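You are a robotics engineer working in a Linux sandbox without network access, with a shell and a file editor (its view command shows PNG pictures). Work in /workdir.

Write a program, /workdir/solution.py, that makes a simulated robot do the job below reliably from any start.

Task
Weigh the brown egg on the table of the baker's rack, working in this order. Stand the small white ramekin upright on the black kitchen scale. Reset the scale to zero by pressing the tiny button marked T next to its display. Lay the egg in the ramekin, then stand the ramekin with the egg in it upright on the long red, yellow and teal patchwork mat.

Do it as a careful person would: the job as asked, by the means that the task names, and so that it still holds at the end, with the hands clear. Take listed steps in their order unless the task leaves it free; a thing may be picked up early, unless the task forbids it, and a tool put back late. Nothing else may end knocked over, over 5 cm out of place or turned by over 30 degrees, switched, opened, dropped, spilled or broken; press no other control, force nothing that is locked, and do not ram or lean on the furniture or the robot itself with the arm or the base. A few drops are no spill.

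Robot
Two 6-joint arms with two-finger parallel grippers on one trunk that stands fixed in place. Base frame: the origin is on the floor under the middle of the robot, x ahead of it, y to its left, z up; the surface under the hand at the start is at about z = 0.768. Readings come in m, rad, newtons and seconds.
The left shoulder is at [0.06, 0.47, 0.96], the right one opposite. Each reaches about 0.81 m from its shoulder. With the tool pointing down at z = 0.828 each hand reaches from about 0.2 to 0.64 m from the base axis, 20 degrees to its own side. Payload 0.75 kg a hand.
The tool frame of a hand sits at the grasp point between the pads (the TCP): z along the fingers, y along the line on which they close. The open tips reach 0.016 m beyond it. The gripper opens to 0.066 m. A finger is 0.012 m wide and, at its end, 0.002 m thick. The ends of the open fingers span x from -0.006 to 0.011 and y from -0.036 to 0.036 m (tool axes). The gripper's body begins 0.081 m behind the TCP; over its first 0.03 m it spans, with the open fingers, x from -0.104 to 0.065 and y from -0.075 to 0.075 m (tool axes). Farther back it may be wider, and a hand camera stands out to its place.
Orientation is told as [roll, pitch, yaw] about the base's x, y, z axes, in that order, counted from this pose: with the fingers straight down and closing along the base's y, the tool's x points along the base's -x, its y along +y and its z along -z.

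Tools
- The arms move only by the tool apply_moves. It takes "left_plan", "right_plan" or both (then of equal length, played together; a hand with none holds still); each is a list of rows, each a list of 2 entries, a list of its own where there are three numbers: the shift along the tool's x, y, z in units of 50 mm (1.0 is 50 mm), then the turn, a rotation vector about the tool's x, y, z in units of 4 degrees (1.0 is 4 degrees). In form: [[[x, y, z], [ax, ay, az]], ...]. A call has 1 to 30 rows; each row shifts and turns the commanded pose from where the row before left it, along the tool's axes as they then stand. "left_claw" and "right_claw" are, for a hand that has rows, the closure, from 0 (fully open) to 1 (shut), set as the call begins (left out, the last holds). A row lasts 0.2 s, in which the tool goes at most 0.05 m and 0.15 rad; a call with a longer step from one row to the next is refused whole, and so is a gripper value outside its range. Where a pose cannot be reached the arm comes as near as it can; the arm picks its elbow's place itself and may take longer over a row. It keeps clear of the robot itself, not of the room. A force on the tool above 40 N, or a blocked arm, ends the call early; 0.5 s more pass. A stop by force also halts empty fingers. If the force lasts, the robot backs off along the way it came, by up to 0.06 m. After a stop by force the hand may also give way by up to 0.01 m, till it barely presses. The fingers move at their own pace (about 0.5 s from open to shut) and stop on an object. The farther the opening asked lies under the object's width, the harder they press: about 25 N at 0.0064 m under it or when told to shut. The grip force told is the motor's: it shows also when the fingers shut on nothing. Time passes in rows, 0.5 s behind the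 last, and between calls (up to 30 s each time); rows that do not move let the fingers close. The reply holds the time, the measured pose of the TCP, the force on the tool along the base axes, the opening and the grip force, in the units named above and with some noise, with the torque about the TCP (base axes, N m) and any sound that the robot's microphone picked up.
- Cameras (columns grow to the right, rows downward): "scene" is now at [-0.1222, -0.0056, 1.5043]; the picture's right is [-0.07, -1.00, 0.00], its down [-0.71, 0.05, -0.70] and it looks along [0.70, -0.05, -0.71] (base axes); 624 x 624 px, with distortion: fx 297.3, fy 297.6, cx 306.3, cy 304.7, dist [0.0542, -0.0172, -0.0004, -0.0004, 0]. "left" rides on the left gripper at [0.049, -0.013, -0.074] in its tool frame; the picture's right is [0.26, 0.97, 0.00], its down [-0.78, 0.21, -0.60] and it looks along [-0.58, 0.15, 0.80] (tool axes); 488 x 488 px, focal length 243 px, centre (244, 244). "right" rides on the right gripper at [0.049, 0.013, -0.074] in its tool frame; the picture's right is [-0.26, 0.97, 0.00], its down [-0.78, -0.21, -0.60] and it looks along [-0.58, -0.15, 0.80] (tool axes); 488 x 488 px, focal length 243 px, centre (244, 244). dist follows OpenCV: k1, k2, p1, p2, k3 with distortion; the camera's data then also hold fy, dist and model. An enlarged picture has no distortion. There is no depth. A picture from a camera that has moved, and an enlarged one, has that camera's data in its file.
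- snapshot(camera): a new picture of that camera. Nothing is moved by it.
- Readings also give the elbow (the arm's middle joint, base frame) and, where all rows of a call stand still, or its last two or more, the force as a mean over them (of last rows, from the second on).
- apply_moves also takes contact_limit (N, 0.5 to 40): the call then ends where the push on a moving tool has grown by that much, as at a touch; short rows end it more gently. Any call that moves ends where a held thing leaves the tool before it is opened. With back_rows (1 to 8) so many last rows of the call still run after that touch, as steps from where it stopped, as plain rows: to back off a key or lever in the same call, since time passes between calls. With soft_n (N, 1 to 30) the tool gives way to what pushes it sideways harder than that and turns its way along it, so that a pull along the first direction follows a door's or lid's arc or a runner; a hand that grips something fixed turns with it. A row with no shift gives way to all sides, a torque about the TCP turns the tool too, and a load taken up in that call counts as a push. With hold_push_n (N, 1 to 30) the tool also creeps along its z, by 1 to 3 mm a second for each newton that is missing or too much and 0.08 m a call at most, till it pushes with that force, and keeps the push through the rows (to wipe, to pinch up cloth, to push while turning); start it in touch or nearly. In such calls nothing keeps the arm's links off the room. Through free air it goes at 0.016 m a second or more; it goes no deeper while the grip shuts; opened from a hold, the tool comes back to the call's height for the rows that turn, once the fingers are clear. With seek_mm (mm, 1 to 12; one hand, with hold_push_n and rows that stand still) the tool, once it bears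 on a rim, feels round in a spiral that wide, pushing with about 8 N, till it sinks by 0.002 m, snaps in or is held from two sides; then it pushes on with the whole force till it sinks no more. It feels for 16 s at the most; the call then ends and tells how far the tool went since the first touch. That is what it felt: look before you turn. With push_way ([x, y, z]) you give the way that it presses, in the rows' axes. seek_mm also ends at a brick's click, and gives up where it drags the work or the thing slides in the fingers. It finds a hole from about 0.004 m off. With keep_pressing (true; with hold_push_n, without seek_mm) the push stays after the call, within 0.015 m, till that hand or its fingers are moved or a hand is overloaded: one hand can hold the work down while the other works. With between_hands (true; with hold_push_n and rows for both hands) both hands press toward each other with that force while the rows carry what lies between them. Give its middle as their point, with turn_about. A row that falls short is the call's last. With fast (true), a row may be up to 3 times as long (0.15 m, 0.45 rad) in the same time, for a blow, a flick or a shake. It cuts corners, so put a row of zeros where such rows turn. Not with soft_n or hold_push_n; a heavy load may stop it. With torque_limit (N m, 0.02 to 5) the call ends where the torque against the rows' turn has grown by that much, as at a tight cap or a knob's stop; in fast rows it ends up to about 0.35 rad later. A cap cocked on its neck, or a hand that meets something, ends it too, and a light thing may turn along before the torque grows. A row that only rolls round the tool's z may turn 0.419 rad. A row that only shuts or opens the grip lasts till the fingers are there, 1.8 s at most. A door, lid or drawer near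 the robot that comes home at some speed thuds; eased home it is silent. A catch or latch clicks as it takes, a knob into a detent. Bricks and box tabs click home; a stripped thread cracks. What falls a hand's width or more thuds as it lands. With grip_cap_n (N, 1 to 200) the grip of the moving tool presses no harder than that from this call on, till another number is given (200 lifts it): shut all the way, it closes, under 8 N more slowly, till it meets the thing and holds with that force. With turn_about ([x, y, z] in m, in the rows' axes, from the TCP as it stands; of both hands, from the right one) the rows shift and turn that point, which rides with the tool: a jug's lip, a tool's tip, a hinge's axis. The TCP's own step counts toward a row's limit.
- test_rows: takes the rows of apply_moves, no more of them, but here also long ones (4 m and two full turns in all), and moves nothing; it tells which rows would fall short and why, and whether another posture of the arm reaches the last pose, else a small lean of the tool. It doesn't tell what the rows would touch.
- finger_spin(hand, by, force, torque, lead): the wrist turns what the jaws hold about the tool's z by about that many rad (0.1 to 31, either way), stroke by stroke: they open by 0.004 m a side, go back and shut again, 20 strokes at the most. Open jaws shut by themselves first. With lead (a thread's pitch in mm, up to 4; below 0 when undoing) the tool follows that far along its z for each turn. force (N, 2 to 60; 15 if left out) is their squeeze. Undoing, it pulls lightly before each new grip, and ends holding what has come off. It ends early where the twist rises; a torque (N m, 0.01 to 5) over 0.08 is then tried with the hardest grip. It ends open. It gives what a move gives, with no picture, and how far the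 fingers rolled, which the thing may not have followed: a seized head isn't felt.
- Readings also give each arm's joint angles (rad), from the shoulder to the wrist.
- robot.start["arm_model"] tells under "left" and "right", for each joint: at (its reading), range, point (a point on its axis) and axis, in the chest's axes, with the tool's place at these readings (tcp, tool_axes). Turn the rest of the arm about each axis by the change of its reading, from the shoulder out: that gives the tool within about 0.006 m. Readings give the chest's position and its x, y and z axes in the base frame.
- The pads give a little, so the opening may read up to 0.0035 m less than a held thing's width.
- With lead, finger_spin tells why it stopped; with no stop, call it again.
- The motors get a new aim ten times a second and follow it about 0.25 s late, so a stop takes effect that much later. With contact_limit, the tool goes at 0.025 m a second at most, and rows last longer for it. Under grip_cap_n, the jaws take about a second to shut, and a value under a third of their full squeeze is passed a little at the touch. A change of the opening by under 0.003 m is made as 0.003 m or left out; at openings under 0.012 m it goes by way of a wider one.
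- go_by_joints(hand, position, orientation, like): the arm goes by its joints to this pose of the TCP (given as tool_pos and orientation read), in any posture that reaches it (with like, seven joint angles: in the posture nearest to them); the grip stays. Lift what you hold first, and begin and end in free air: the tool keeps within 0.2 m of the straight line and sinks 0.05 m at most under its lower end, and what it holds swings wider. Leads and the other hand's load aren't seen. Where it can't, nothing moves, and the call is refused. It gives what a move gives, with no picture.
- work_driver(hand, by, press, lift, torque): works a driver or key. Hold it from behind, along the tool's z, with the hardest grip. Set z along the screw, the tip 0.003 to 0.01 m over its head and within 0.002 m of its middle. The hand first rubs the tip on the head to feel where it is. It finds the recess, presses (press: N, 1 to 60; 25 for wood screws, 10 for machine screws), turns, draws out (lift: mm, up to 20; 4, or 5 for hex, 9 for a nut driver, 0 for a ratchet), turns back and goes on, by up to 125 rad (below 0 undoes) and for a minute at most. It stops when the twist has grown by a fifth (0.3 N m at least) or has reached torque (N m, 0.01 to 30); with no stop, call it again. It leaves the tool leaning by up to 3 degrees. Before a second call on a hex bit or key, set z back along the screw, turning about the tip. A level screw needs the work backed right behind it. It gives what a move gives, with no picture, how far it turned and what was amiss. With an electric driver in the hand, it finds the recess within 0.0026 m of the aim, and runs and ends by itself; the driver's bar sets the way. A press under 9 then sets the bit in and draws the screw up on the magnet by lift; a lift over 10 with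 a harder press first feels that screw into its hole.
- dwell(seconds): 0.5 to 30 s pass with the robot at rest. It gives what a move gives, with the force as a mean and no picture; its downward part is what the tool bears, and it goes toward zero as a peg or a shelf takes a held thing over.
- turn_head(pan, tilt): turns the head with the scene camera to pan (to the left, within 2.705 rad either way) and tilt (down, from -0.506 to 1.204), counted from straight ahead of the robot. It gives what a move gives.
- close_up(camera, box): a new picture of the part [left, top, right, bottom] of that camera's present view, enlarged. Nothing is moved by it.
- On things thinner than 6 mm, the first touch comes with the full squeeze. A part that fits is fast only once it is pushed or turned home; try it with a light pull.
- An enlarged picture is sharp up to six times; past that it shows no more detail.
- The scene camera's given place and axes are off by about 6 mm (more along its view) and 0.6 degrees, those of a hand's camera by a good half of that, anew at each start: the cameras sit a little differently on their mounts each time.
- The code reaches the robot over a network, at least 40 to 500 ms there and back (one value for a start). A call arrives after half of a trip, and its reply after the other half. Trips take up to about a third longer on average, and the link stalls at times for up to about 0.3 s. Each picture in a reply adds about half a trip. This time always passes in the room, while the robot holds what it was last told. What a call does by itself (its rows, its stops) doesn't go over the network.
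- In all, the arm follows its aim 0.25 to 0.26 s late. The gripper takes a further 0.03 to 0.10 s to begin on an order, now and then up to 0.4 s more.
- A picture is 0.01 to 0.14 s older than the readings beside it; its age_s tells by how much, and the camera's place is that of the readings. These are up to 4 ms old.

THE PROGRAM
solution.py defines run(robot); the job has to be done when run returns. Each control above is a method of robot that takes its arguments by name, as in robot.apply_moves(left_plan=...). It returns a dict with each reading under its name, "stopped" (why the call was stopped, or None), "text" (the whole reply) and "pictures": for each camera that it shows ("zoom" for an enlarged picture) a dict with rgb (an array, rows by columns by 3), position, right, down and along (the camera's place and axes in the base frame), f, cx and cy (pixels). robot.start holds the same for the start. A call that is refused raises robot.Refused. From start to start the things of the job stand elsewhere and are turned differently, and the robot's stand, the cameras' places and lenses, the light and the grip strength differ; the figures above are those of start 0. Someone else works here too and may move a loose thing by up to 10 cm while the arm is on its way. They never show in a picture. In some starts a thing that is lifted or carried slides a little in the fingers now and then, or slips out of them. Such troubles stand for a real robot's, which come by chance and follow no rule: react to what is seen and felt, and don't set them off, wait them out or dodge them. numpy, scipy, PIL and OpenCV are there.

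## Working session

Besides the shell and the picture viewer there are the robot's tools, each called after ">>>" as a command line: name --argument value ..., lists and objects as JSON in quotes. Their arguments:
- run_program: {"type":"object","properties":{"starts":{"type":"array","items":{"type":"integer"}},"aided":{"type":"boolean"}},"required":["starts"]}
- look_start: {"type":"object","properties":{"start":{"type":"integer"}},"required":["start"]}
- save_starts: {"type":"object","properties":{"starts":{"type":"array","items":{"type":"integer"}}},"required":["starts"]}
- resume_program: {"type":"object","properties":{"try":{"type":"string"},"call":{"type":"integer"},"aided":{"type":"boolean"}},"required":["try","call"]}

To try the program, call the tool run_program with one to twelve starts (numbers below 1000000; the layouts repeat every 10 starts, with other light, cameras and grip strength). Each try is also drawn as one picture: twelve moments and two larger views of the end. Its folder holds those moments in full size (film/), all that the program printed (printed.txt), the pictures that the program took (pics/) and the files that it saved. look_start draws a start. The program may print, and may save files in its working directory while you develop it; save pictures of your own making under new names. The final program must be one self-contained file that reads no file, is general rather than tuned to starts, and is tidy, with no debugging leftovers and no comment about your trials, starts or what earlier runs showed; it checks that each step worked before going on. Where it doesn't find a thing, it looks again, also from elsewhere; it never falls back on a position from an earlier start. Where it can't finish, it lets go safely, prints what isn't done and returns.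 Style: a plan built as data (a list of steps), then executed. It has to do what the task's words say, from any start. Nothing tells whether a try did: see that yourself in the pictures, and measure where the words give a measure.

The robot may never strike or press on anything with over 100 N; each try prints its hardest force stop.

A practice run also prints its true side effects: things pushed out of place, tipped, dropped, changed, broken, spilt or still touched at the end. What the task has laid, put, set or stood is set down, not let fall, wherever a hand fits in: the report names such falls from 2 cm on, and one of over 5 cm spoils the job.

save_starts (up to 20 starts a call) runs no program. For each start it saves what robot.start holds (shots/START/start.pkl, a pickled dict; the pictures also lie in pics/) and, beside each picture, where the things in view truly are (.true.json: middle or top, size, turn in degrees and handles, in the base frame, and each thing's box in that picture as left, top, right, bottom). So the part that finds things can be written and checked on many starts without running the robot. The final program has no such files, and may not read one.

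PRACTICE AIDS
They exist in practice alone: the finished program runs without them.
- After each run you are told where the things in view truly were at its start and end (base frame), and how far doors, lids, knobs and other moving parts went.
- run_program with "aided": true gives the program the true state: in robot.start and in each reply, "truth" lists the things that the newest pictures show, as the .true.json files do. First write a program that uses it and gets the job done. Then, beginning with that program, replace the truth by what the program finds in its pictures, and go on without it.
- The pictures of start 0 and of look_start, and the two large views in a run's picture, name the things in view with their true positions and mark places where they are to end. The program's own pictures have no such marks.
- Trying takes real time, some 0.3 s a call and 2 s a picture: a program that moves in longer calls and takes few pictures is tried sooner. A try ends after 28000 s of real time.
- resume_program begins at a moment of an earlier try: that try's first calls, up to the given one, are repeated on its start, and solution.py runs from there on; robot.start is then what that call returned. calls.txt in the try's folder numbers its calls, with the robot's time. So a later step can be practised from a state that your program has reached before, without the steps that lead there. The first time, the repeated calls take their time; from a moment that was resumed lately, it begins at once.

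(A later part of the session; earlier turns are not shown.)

View /workdir/m0.png

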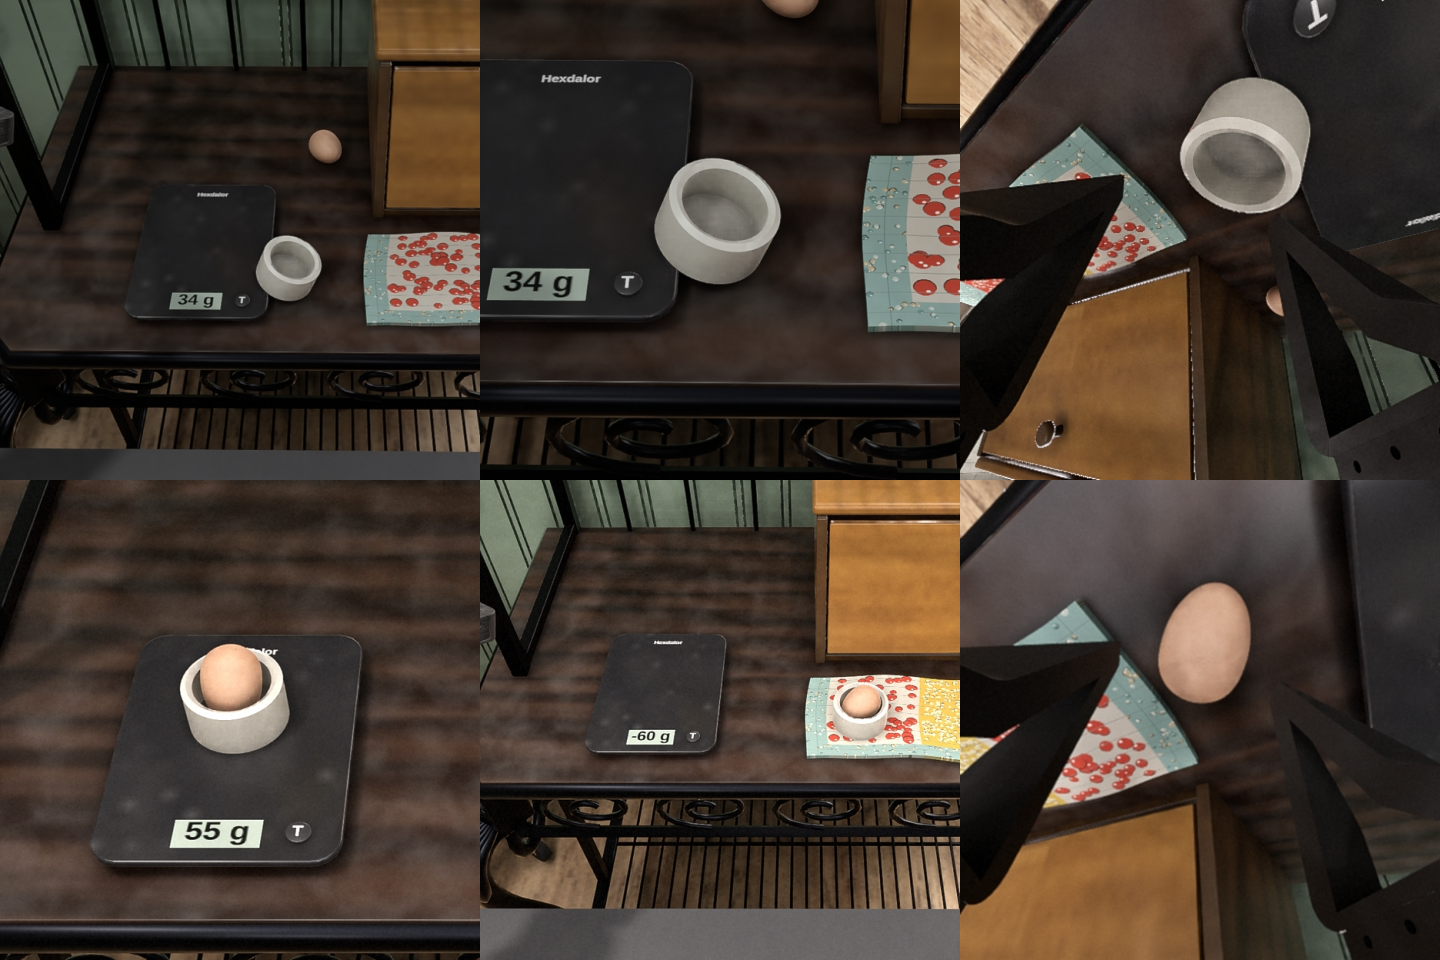

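```bash
cd /workdir; wc -l src/*.py dev/*.py; cat src/1_head.py src/2_vision.py
```

```text
  148 src/1_head.py
  445 src/2_vision.py
  159 src/3_arm.py
  309 src/4_scene.py
  358 src/5_job.py
   43 src/6_plan.py
   36 dev/base.py
   35 dev/cur.py
   29 dev/fing.py
   77 dev/fit0.py
   30 dev/geo.py
   22 dev/kin.py
   24 dev/log.py
   22 dev/looks.py
   18 dev/mkset.py
   13 dev/mont.py
   23 dev/plancheck.py
   13 dev/run1.py
   10 dev/run2.py
   23 dev/sagfit.py
   11 dev/settest.py
   25 dev/trace.py
    6 dev/truth.py
   13 dev/vis.py
 1892 total
"""Weigh an egg: ramekin on the scale, tare, egg in the ramekin, ramekin on the mat.

The head camera surveys the table and checks each step. The left hand does the work and
steers by its own camera. Lengths are in metres and angles in radians, in the base frame.
"""
from functools import lru_cache
from itertools import dropwhile, product
from typing import Callable, NamedTuple

import cv2
import numpy as np
from scipy.ndimage import map_coordinates
from scipy.spatial.transform import Rotation

X, Y, Z = np.eye(3)
DEG = np.pi / 180

# The table, and the sizes of the things on it.
TABLE_Z = 0.77
RAMEKIN_R, RAMEKIN_INNER_R, RAMEKIN_H, RAMEKIN_FLOOR = 0.036, 0.028, 0.035, 0.008
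EGG_A, EGG_B, EGG_TAPER = 0.028, 0.0212, 0.10
NEST = (RAMEKIN_FLOOR + 0.024) * Z
MAT_HALF, MAT_H = np.array([0.238, 0.069]), 0.005
BREAD_BOX_SIZE = np.array([0.31, 0.43, 0.23])
SHELF_Z = 1.11

# The scale, counted from the middle of its display, with x toward the pan.
SCALE_H, SCALE_HALF, SCALE_MIDDLE = 0.018, np.array([0.11, 0.085]), 0.0865 * X
DISPLAY_HALF = np.array([0.0122, 0.030])
PAN, PAN_HALF = 0.1045 * X, 0.07
BUTTON = np.array([0.0, -0.055, 0.003])

# The gripper, in the tool's axes.
OPEN = 0.066
TIP = np.array([0.002, 0.0, 0.016])


class Trouble(Exception):
    """An attempt went wrong; the step may be tried again after a new look."""


# ---------------------------------------------------------------------------- geometry

def turn(vector):
    return cv2.Rodrigues(np.asarray(vector, float))[0]


def turn_vector(matrix):
    return Rotation.from_matrix(matrix).as_rotvec()


def length(vector):
    return np.linalg.norm(vector, axis=-1)


def unit(vector):
    return vector / np.maximum(length(vector), 1e-9)[..., None]


def flat(vector):
    return vector * [1, 1, 0]


def heading(vector):
    return np.arctan2(vector[1], vector[0])


def wrap(angle, period=2 * np.pi):
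    return (angle + period / 2) % period - period / 2


def grid(*axes):
    return np.stack(np.meshgrid(*axes, indexing="ij"), -1).reshape(-1, len(axes))


def circle(radius, z=0.0, count=72):
    angles = np.linspace(0, 2 * np.pi, count, endpoint=False)
    return np.c_[radius * np.cos(angles), radius * np.sin(angles), np.full(count, z)]


def rectangle(half):
    return np.array([[1, 1, 0], [-1, 1, 0], [-1, -1, 0], [1, -1, 0]]) * np.r_[half, 0]


def box_distance(points, low, high):
    """Signed distance of points from a box whose sides follow the axes."""
    excess = np.maximum(low - points, points - high)
    return length(np.maximum(excess, 0)) + np.minimum(excess.max(-1), 0)


def pointing(azimuth, tilt):
    """Tool axes for fingers that lean from straight down toward an azimuth."""
    return turn(azimuth * Z) @ turn(-tilt * Y) @ np.diag([-1.0, 1.0, -1.0])


class Pose(NamedTuple):
    p: np.ndarray
    R: np.ndarray = np.eye(3)

    def __call__(self, points):
        return points @ self.R.T + self.p

    def __matmul__(self, other):
        return Pose(self(other.p), self.R @ other.R)

    def local(self, points):
        return (points - self.p) @ self.R

    def inverse(self):
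        return Pose(-self.p @ self.R, self.R.T)

    def shifted(self, shift):
        return Pose(self.p + shift, self.R)

    def nudged(self, change):
        return Pose(self.p + change[:3], turn(change[3:]) @ self.R)

    def toward(self, other, share):
        return self.nudged(share * np.r_[other.p - self.p, turn_vector(other.R @ self.R.T)])

    @property
    def yaw(self):
        return heading(self.R[:, 0])


def between(start, goal, shift, angle):
    """Evenly spaced poses after start, up to and with goal."""
    turned = length(turn_vector(start.R.T @ goal.R))
    count = int(np.ceil(max(length(goal.p - start.p) / shift, turned / angle, 1)))
    return [start.toward(goal, (i + 1) / count) for i in range(count)]


def robust_fit(misses, start, information, outlier):
    """Gauss-Newton fit that discounts misses beyond outlier and leans toward zero.

    Returns the values and their information matrix.
    """
    values = np.array(start, float)
    for _ in range(3):
        miss = misses(values)
        slopes = np.stack([(misses(values + 1e-5 * step) - miss) / 1e-5
                           for step in np.eye(len(values))], 1)
        weighted = slopes.T / (1 + (miss / outlier) ** 2)
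        known = weighted @ slopes + information
        values -= np.linalg.solve(known, weighted @ miss + information @ values)
    return values, known


# ---------------------------------------------------------------------------- seeing

class View:
    """A picture, the pose of its camera, and the part of it that the fingers leave free."""

    def __init__(self, picture, camera=None):
        self.camera = camera or self.told_pose(picture)
        self.f, self.centre = picture["f"], np.array([picture["cx"], picture["cy"]])
        self.rgb = cv2.GaussianBlur(np.asarray(picture["rgb"], np.float32), (0, 0), 0.8)
        self.free = np.zeros(self.rgb.shape[:2], np.uint8)
        self.free[3:-3, 3:-3] = 1

    @staticmethod
    def told_pose(picture):
        axes = np.array([picture["right"], picture["down"], picture["along"]], float).T
        return Pose(np.array(picture["position"], float), Rotation.from_matrix(axes).as_matrix())

    def pixels(self, points, camera=None):
        local = (camera or self.camera).local(points)
        return self.centre + self.f * local[..., :2] / np.maximum(local[..., 2:], 0.005)

    def depth(self, points):
        return self.camera.local(points)[..., 2]

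    def hits(self, pixels, origin, normal):
        """Where the rays through the pixels meet a plane."""
        rays = np.c_[(pixels - self.centre) / self.f, np.ones(len(pixels))] @ self.camera.R.T
        return self.camera.p + rays * ((origin - self.camera.p) @ normal / (rays @ normal))[:, None]

    def colours(self, pixels):
        where = [pixels[..., 1] - 0.5, pixels[..., 0] - 0.5]
        return np.stack([map_coordinates(self.rgb[..., c], where, order=1, mode="nearest")
                         for c in range(3)], -1)

    def shows(self, pixels):
        return map_coordinates(self.free, [pixels[..., 1] - 0.5, pixels[..., 0] - 0.5], order=0) > 0

    def cover(self, points):
        hull = cv2.convexHull(self.pixels(points).astype(np.int32))
        cv2.fillConvexPoly(self.free, hull, 0)
        cv2.polylines(self.free, [hull], True, 0, 9)


def tones(rgb):
    """Brightness, and redness and blueness as logarithms of their ratio to green."""
    red, green, blue = np.moveaxis(np.log(rgb + 4), -1, 0)
    return rgb.mean(-1), red - green, blue - green


def tinted(darkest, redness, blueness):
    """A test for the colours within these bounds."""
    def test(rgb):
        bright, red, blue = tones(rgb)
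        return ((bright > darkest) & (red > redness[0]) & (red < redness[1])
                & (blue > blueness[0]) & (blue < blueness[1]))
    return test


EGG_BROWN = tinted(40, (0.08, 0.50), (-0.45, -0.05))
CHINA_WHITE = tinted(55, (-0.04, 0.16), (-0.22, 0.06))
DISPLAY_GREEN = tinted(70, (-0.13, 0.05), (-0.16, 0.05))
ANY_LIGHT = tinted(70, (-2, 2), (-2, 2))
MAT_YELLOW = tinted(90, (0.0, 0.24), (-1.5, -0.36))
MAT_RED = tinted(70, (0.42, 2.0), (-0.35, 0.1))
PINE = tinted(35, (0.26, 0.60), (-1.2, -0.45))


def contrast(inner, outer):
    """How clearly a colour stands out from a darker or differently tinted one, from 0 to 1."""
    (bright, red, blue), (bright_out, red_out, blue_out) = tones(inner), tones(outer)
    lighter = np.maximum(np.log((bright + 4) / (bright_out + 4)), 0)
    return np.minimum(length(np.stack([lighter / 0.5, (red - red_out) / 0.14,
                                       (blue - blue_out) / 0.14], -1)), 1)


def find_edges(view, pixels, normals, reach, accepts):
    """Look along each normal for the strongest step from a light, accepted colour to another.

    Returns the places, and for each whether there is such a step.
    """
    offsets = np.arange(-reach - 2.5, reach + 2.6, 0.5)
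    line = pixels[:, None] + normals[:, None] * offsets[:, None]
    rgb = view.colours(line)
    even = 20 * np.sqrt(rgb + 10)
    step = even[:, 3:-7] - even[:, 7:-3]
    strength = length(np.stack([np.maximum(step.mean(-1), 0), 1.5 * (step[..., 0] - step[..., 1]),
                                1.5 * (step[..., 2] - step[..., 1])], -1))
    peaks = np.zeros(strength.shape, bool)
    peaks[:, 1:-1] = (strength[:, 1:-1] >= strength[:, :-2]) & (strength[:, 1:-1] > strength[:, 2:])
    usable = peaks & accepts(rgb[:, :-10]) & view.shows(line[:, 5:-5])
    usable &= strength > 7
    nearness = 1 - 0.5 * (offsets[5:-5] / reach) ** 2
    best = np.clip((usable * np.sqrt(strength) * nearness).argmax(1), 1, strength.shape[1] - 2)
    rows = np.arange(len(pixels))
    before, peak, after = (strength[rows, best + i] for i in (-1, 0, 1))
    fine = np.clip(0.25 * (before - after) / np.minimum(before - 2 * peak + after, -1e-6), -0.25, 0.25)
    return pixels + normals * (offsets[best + 5] + fine)[:, None], usable[rows, best]


class Edges(NamedTuple):
    """Points of a model's outline, and the edges of a picture that were matched to them."""
    points: np.ndarray
    pixels: np.ndarray
    normals: np.ndarray

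    def misses(self, view, pose, camera=None):
        return np.sum((view.pixels(pose(self.points), camera) - self.pixels) * self.normals, 1)


class Sighting(NamedTuple):
    pose: Pose
    visible: float
    support: float


class Thing:
    """A thing with a convex outline and a colour; pose is None until it has been seen."""
    name = ""
    hull = holes = colour = middle = None
    rests_at = TABLE_Z
    yaws = (0.0,)
    band = 0.004
    blur = 1.2
    shade = 1

    def __init__(self):
        self.pose = None

    def lit_or_shaded(self, rgb):
        return type(self).colour(rgb) | type(self).colour(self.shade * rgb)

    def outline(self, view, pose):
        """Points along the outline in the thing's own axes, and their normals in the picture."""
        points, normals = [], []
        for cloud, sign, count in [(self.hull, 1, 64)] + [(hole, -1, 32) for hole in self.holes or ()]:
            pixels = view.pixels(pose(cloud))
            order = cv2.convexHull(pixels.astype(np.float32), returnPoints=False)[:, 0]
            sides = pixels[np.roll(order, -1)] - pixels[order]
            run = np.r_[0, np.cumsum(length(sides))]
            at = (np.arange(count) + 0.5) / count * run[-1]
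            i = np.clip(np.searchsorted(run, at) - 1, 0, len(order) - 1)
            share = ((at - run[i]) / np.maximum(length(sides[i]), 1e-9))[:, None]
            points.append(cloud[order[i]] * (1 - share) + cloud[np.roll(order, -1)[i]] * share)
            normals.append(sign * unit(sides[i][:, ::-1] * [1, -1]))
        return np.vstack(points), np.vstack(normals)

    @staticmethod
    def unhidden(view, points, others):
        sight = points[:, None] + unit(view.camera.p - points)[:, None] * np.arange(0.002, 0.09, 0.003)[:, None]
        clear = view.shows(view.pixels(points)) & (view.depth(points) > 0.02)
        for other in others:
            clear &= other.distance(sight).min(1) > 0.0005
        return clear

    def edges(self, view, pose, reach, others=()):
        """The matched edges, the share of the outline that is in view, and how many points that is."""
        points, normals = self.outline(view, pose)
        clear = self.unhidden(view, pose(points), others)
        pixels, found = find_edges(view, view.pixels(pose(points)), normals, reach, self.lit_or_shaded)
        keep = clear & found
        return Edges(points[keep], pixels[keep], normals[keep]), clear.mean(), clear.sum()

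    def refine(self, view, pose, spread, others=()):
        """Fit the outline to the picture, within about spread (three shifts, three turns)."""
        first = max(1.5 * self.band * view.f / view.depth(pose.p), 4)
        change = np.zeros(6)
        for reach in np.geomspace(first, 2.5, 5):
            edges, _, _ = self.edges(view, pose.nudged(change), reach, others)
            if len(edges.points) < 10:
                return Sighting(pose, 0, 0)
            change, _ = robust_fit(lambda values: edges.misses(view, pose.nudged(values)), change,
                                   np.diag(1 / np.square(spread)), max(reach / 3, self.blur))
        return self.judge(view, pose.nudged(change), others)

    def judge(self, view, pose, others=()):
        edges, visible, count = self.edges(view, pose, 2 * self.blur + 1, others)
        agreement = np.exp(-0.5 * (edges.misses(view, pose) / self.blur) ** 2).sum()
        return Sighting(pose, visible, agreement / max(count, 1))

    def likeness(self, view, model, places):
        """For each place, how well the picture there matches the outline that the model pose has."""
        points, normals = self.outline(view, model)
        anchor = model(self.middle)
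        shape = (view.pixels(model(points)) - view.pixels(anchor))[:64:2] * view.depth(anchor)
        across = normals[:64:2] * self.band * view.f
        anchors = places + (anchor - model.p)
        centres, depths = view.pixels(anchors)[:, None], view.depth(anchors)[:, None, None]
        inner, outer = centres + (shape - across) / depths, centres + (shape + across) / depths
        shown = view.shows(inner) & view.shows(outer)
        inside = view.colours(inner)
        fits = shown * type(self).colour(inside) * contrast(inside, view.colours(outer))
        return fits.sum(1) / np.maximum(shown.sum(1) + 3, 16)

    def spot(self, view, models, places, spread, others=()):
        """The best sighting of the thing at any of the places, turned like one of the models."""
        places = places[view.depth(places) > 0.04]
        if not len(places) or view.depth(models[0].p) < 0.04:
            return None
        scores = np.array([self.likeness(view, model, places) for model in models])
        sightings = []
        while len(sightings) < 4 and scores.max() > 0.4:
            m, i = np.unravel_index(scores.argmax(), scores.shape)
            scores[:, length(places - places[i]) < 0.02] = 0
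            sighting = self.best_turn(view, Pose(places[i], models[m].R), spread, others)
            sightings.append(sighting)
            if self.credible(view, sighting, others) and sighting.support > 0.75:
                break
        return self.surest([s for s in sightings if self.credible(view, s, others)])

    @staticmethod
    def surest(sightings):
        return max(sightings, key=lambda s: s.support * min(s.visible, 0.8), default=None)

    def best_turn(self, view, pose, spread, others):
        return self.refine(view, pose, spread, others)

    def credible(self, view, sighting, others):
        return sighting.visible > 0.3 and sighting.support > 0.55

    def search(self, view, area, others=()):
        """Look for the thing anywhere in an area (a grid of x and y), resting at its height."""
        places = np.c_[area, np.full(len(area), self.rests_at)]
        near = view.pixels(places + self.middle)
        colour = cv2.dilate(type(self).colour(view.rgb).astype(np.uint8), np.ones((15, 15)))
        places = places[map_coordinates(colour * view.free, near[:, ::-1].T, order=0) > 0]
        middle = np.r_[area.mean(0), self.rests_at]
        return self.spot(view, [Pose(middle, turn(yaw * Z)) for yaw in self.yaws], places,
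                         [0.02, 0.02, 0.015, 0.001, 0.001, 1.0], others)

    def track(self, view, reach, spread, others=()):
        """Look for the thing within reach of where it is thought to be."""
        if view.depth(self.pose.p) < 0.04:
            return None
        sighting = self.best_turn(view, self.pose, spread, others)
        if self.credible(view, sighting, others) and sighting.support > 0.8:
            return sighting
        across = np.arange(-reach, reach + 1e-6, 0.003)
        along = unit(self.pose.p - view.camera.p)
        side = unit(np.cross(along, view.camera.R[:, 1]))
        steps = grid(across, across, [-reach / 2, 0, reach / 2])
        places = self.pose.p + steps @ [side, np.cross(along, side), along]
        sightings = [sighting, self.spot(view, [self.pose], places, spread, others)]
        return self.surest([s for s in sightings if s and self.credible(view, s, others)])

    def has_colour(self, view, points, share, others):
        """Whether this share of the points in view has the thing's colour, and not all in shade."""
        rgb = view.colours(view.pixels(points[self.unhidden(view, points, others)]))
        return (self.lit_or_shaded(rgb).sum() > share * len(rgb)
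                and type(self).colour(rgb).sum() > share / 2 * len(rgb))


class Ramekin(Thing):
    """Its origin is the middle of its base."""
    name = "ramekin"
    hull = np.vstack([circle(RAMEKIN_R, 0.0), circle(RAMEKIN_R, RAMEKIN_H - 0.001)])
    holes = [circle(RAMEKIN_INNER_R, RAMEKIN_H)]
    rim = circle((RAMEKIN_R + RAMEKIN_INNER_R) / 2, RAMEKIN_H)
    colour = CHINA_WHITE
    shade = 2
    middle = RAMEKIN_H / 2 * Z

    def distance(self, points):
        local = self.pose.local(points)
        section = np.stack([length(local[..., :2]), local[..., 2]], -1)
        return np.minimum(box_distance(section, [RAMEKIN_INNER_R, 0], [RAMEKIN_R, RAMEKIN_H]),
                          box_distance(section, [-1, 0], [RAMEKIN_R, RAMEKIN_FLOOR]))

    def refine(self, view, pose, spread, others=()):
        """Being round, it keeps the heading that it is given."""
        return super().refine(view, pose, np.r_[spread[:5], 1e-4], others)

    def credible(self, view, sighting, others):
        return (sighting.visible > 0.25 and sighting.support > 0.45
                and self.has_colour(view, sighting.pose(self.rim), 0.6, others))

    def looks_filled(self, view):
        """Whether something clearly redder than the rim stands in its mouth."""
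        crown, rim = (np.median(tones(view.colours(view.pixels(self.pose(points))))[1])
                      for points in (circle(0.009, NEST[2] + 0.01), self.rim))
        return crown - rim > 0.11


class Egg(Thing):
    """Its origin is its middle, and its x points to the pointed end."""
    name = "egg"
    hull = np.vstack([circle(EGG_B * np.sqrt(1 - t * t) * (1 - EGG_TAPER * t), EGG_A * t, 32)[:, [2, 0, 1]]
                      for t in np.cos(np.linspace(0, np.pi, 29))])
    colour = EGG_BROWN
    shade = 3
    middle = np.zeros(3)
    rests_at = TABLE_Z + EGG_B
    yaws = np.arange(0, 180, 45) * DEG

    def distance(self, points):
        local = self.pose.local(points)
        girth = EGG_B * (1 - EGG_TAPER * np.clip(local[..., :1] / EGG_A, -1, 1))
        radii = EGG_A * X + girth * (Y + Z)
        size = length(local / radii)
        return size * (size - 1) / np.maximum(length(local / radii ** 2), 1e-9)

    def best_turn(self, view, pose, spread, others):
        """The more the heading is in doubt, the more ways are tried: both ends, then crosswise."""
        yaws = (0, np.pi, np.pi / 2, -np.pi / 2)[:4 if spread[5] > 0.5 else 2 if spread[5] > 0.16 else 1]
        tries = [self.refine(view, Pose(pose.p, pose.R @ turn(yaw * Z)), spread, others) for yaw in yaws]
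        return max(tries, key=lambda sighting: sighting.support)

    def credible(self, view, sighting, others):
        crown = sighting.pose.p + 0.6 * self.hull[::7] + 0.006 * Z
        return super().credible(view, sighting, others) and self.has_colour(view, crown, 0.8, others)


class Scale(Thing):
    """It is known by its display, whose middle is its origin."""
    name = "scale"
    hull = rectangle(DISPLAY_HALF)
    colour = DISPLAY_GREEN
    middle = np.zeros(3)
    rests_at = TABLE_Z + SCALE_H
    yaws = np.arange(-90, 90, 15) * DEG
    band = 0.003

    def distance(self, points):
        return box_distance(self.pose.local(points) - SCALE_MIDDLE,
                            np.r_[-SCALE_HALF, -SCALE_H], np.r_[SCALE_HALF, 0])

    def margin(self, points):
        """How far the points lie inside the scale's rim."""
        return -box_distance((self.pose.local(points) - SCALE_MIDDLE)[..., :2], -SCALE_HALF, SCALE_HALF)

    def button_mark(self, view, pose):
        """How much lighter the letter on the button is than the glass round it."""
        spot = np.c_[grid(*[np.linspace(-0.005, 0.005, 11)] * 2), np.zeros(121)]
        letter, glass = (view.colours(view.pixels(pose(BUTTON + points))).mean(-1)
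                         for points in (spot, circle(0.014)))
        return np.percentile(letter, 92) / (np.percentile(glass, 80) + 4)

    def best_turn(self, view, pose, spread, others):
        """Where the heading is open, the button tells which way round the scale stands."""
        sighting = self.refine(view, pose, spread, others)
        if spread[5] < 0.5:
            return sighting
        ways = [sighting.pose, sighting.pose.nudged(np.pi * np.r_[0, 0, 0, Z])]
        pose = max(ways, key=lambda way: self.button_mark(view, way))
        return Sighting(pose, sighting.visible, sighting.support * (self.button_mark(view, pose) > 1.4))

    @staticmethod
    def glyphs(view, pose):
        """The characters on the display from left to right, as masks; None if it is hidden."""
        rows, columns = np.arange(0.0105, -0.0105, -0.0003), np.arange(0.028, -0.028, -0.0003)
        pixels = view.pixels(pose(np.c_[grid(rows, columns), np.zeros(len(rows) * len(columns))]))
        face = view.colours(pixels).mean(-1).reshape(len(rows), -1)
        paper, ink = np.percentile(face, [70, 2])
        dark = face < (paper + ink) / 2
        if not view.shows(pixels).all() or ink > 0.7 * paper or dark.mean() > 0.4:
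            return None
        count, labels, stats, _ = cv2.connectedComponentsWithStats(dark.astype(np.uint8))
        marks = sorted((stats[i].tolist(), i) for i in range(1, count) if stats[i, cv2.CC_STAT_AREA] > 40)
        return [labels[top:top + height, left:left + width] == i for (left, top, width, height, _), i in marks]

    def reads_zero(self, view, pose):
        """Whether the display shows a lone 0 before the unit; None if it can't be read."""
        glyphs = self.glyphs(view, pose)
        if glyphs is None or len(glyphs) < 2:
            return None
        height, width = glyphs[0].shape
        if len(glyphs) > 2 or not 1.15 * width < height:
            return False
        waist = glyphs[0][height * 3 // 10:height * 7 // 10]
        return bool(not waist[:, width // 2].any() and waist[:, :width // 2].any(1).all()
                    and waist[:, width // 2:].any(1).all())


class Mat(Thing):
    """Its origin is the middle of its top, and its x points from the red patch to the yellow one."""
    name = "mat"
    hull = rectangle(MAT_HALF)
    colour = ANY_LIGHT
    rests_at = TABLE_Z + MAT_H
    band = 0.016
    blur = 2.5

    def find(self, view, others=()):
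        patches = []
        for colour in (MAT_YELLOW, MAT_RED):
            share = cv2.blur(colour(view.rgb).astype(np.float32), (9, 9))
            blobs = [view.hits(blob, self.rests_at * Z, Z) for blob in blobs_of(share > 0.5, 150)]
            patches.append([blob.mean(0) for blob in blobs if 0.02 < blob.std(0).max() < 0.05])
        sightings = []
        for yellow, red in product(*patches):
            if 0.08 < length(yellow - red) < 0.15:
                guess = Pose(0.78 * yellow + 0.22 * red, turn(heading(yellow - red) * Z))
                sightings.append(self.refine(view, guess, [0.03, 0.03, 1e-4, 1e-4, 1e-4, 0.2], others))
        return max((s for s in sightings if s.support > 0.45), key=lambda s: s.support, default=None)

    def margin(self, points):
        """How far a ramekin standing at the points is from overhanging the mat."""
        return -box_distance(self.pose.local(points)[..., :2], -MAT_HALF, MAT_HALF) - RAMEKIN_R


class Rack:
    """The bread box, the shelf above it and the posts, counted from the box's near left corner."""
    name = "bread box"
    parts = [([0, -BREAD_BOX_SIZE[1], 0], [BREAD_BOX_SIZE[0], 0, BREAD_BOX_SIZE[2]]),
             ([0, -0.47, SHELF_Z - TABLE_Z], [0.40, 0.45, 1.0]),
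             ([-0.03, 0.41, 0], [0.40, 0.45, 1.0]),
             ([0.33, -0.47, 0], [0.40, 0.45, 1.0])]
    table = ([-0.22, -0.50], [0.33, 0.41])

    def __init__(self):
        self.pose = None

    def find(self, view):
        """The lower edge of the box's door gives its front, and the pine's left end its side."""
        pine = cv2.morphologyEx(PINE(view.rgb).astype(np.uint8), cv2.MORPH_OPEN, np.ones((3, 3)))
        blobs = blobs_of(cv2.morphologyEx(pine, cv2.MORPH_CLOSE, np.ones((7, 7))), 3000)
        if not blobs:
            return None
        blob = max(blobs, key=len)
        columns = np.unique(blob[:, 0])
        columns = columns[len(columns) // 8:len(columns) * 6 // 10]
        lowest = np.array([[u, blob[blob[:, 0] == u, 1].max()] for u in columns])
        sill = view.hits(lowest, (TABLE_Z + 0.015) * Z, Z)[:, :2].astype(np.float32)
        dx, dy, x, y = cv2.fitLine(sill, cv2.DIST_L1, 0, 1e-3, 1e-3)[:, 0]
        front = Pose(np.array([x, y, TABLE_Z]), turn(wrap(np.arctan2(dy, dx) + np.pi / 2, np.pi) * Z))
        face = front.local(view.hits(blob, front.p, front.R[:, 0]))
        left, right = np.percentile(face[face[:, 2] < BREAD_BOX_SIZE[2], 1], [99.7, 0.3])
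        if not 0.25 < left - right < 0.55:
            return None
        return Sighting(Pose(front(np.array([-0.008, left + 0.004, 0])), front.R), 1, 1)

    def distance(self, points):
        local = self.pose.local(points)
        return np.min([box_distance(local, np.array(low), np.array(high)) for low, high in self.parts], 0)

    def table_margin(self, points):
        return -box_distance(self.pose.local(points)[..., :2], *np.array(self.table))


def blobs_of(mask, least):
    """The pixels of each connected part of a mask that has at least so many."""
    count, labels, stats, _ = cv2.connectedComponentsWithStats(mask.astype(np.uint8))
    return [np.argwhere(labels == i)[:, ::-1] + 0.5 for i in range(1, count)
            if stats[i, cv2.CC_STAT_AREA] >= least]
```

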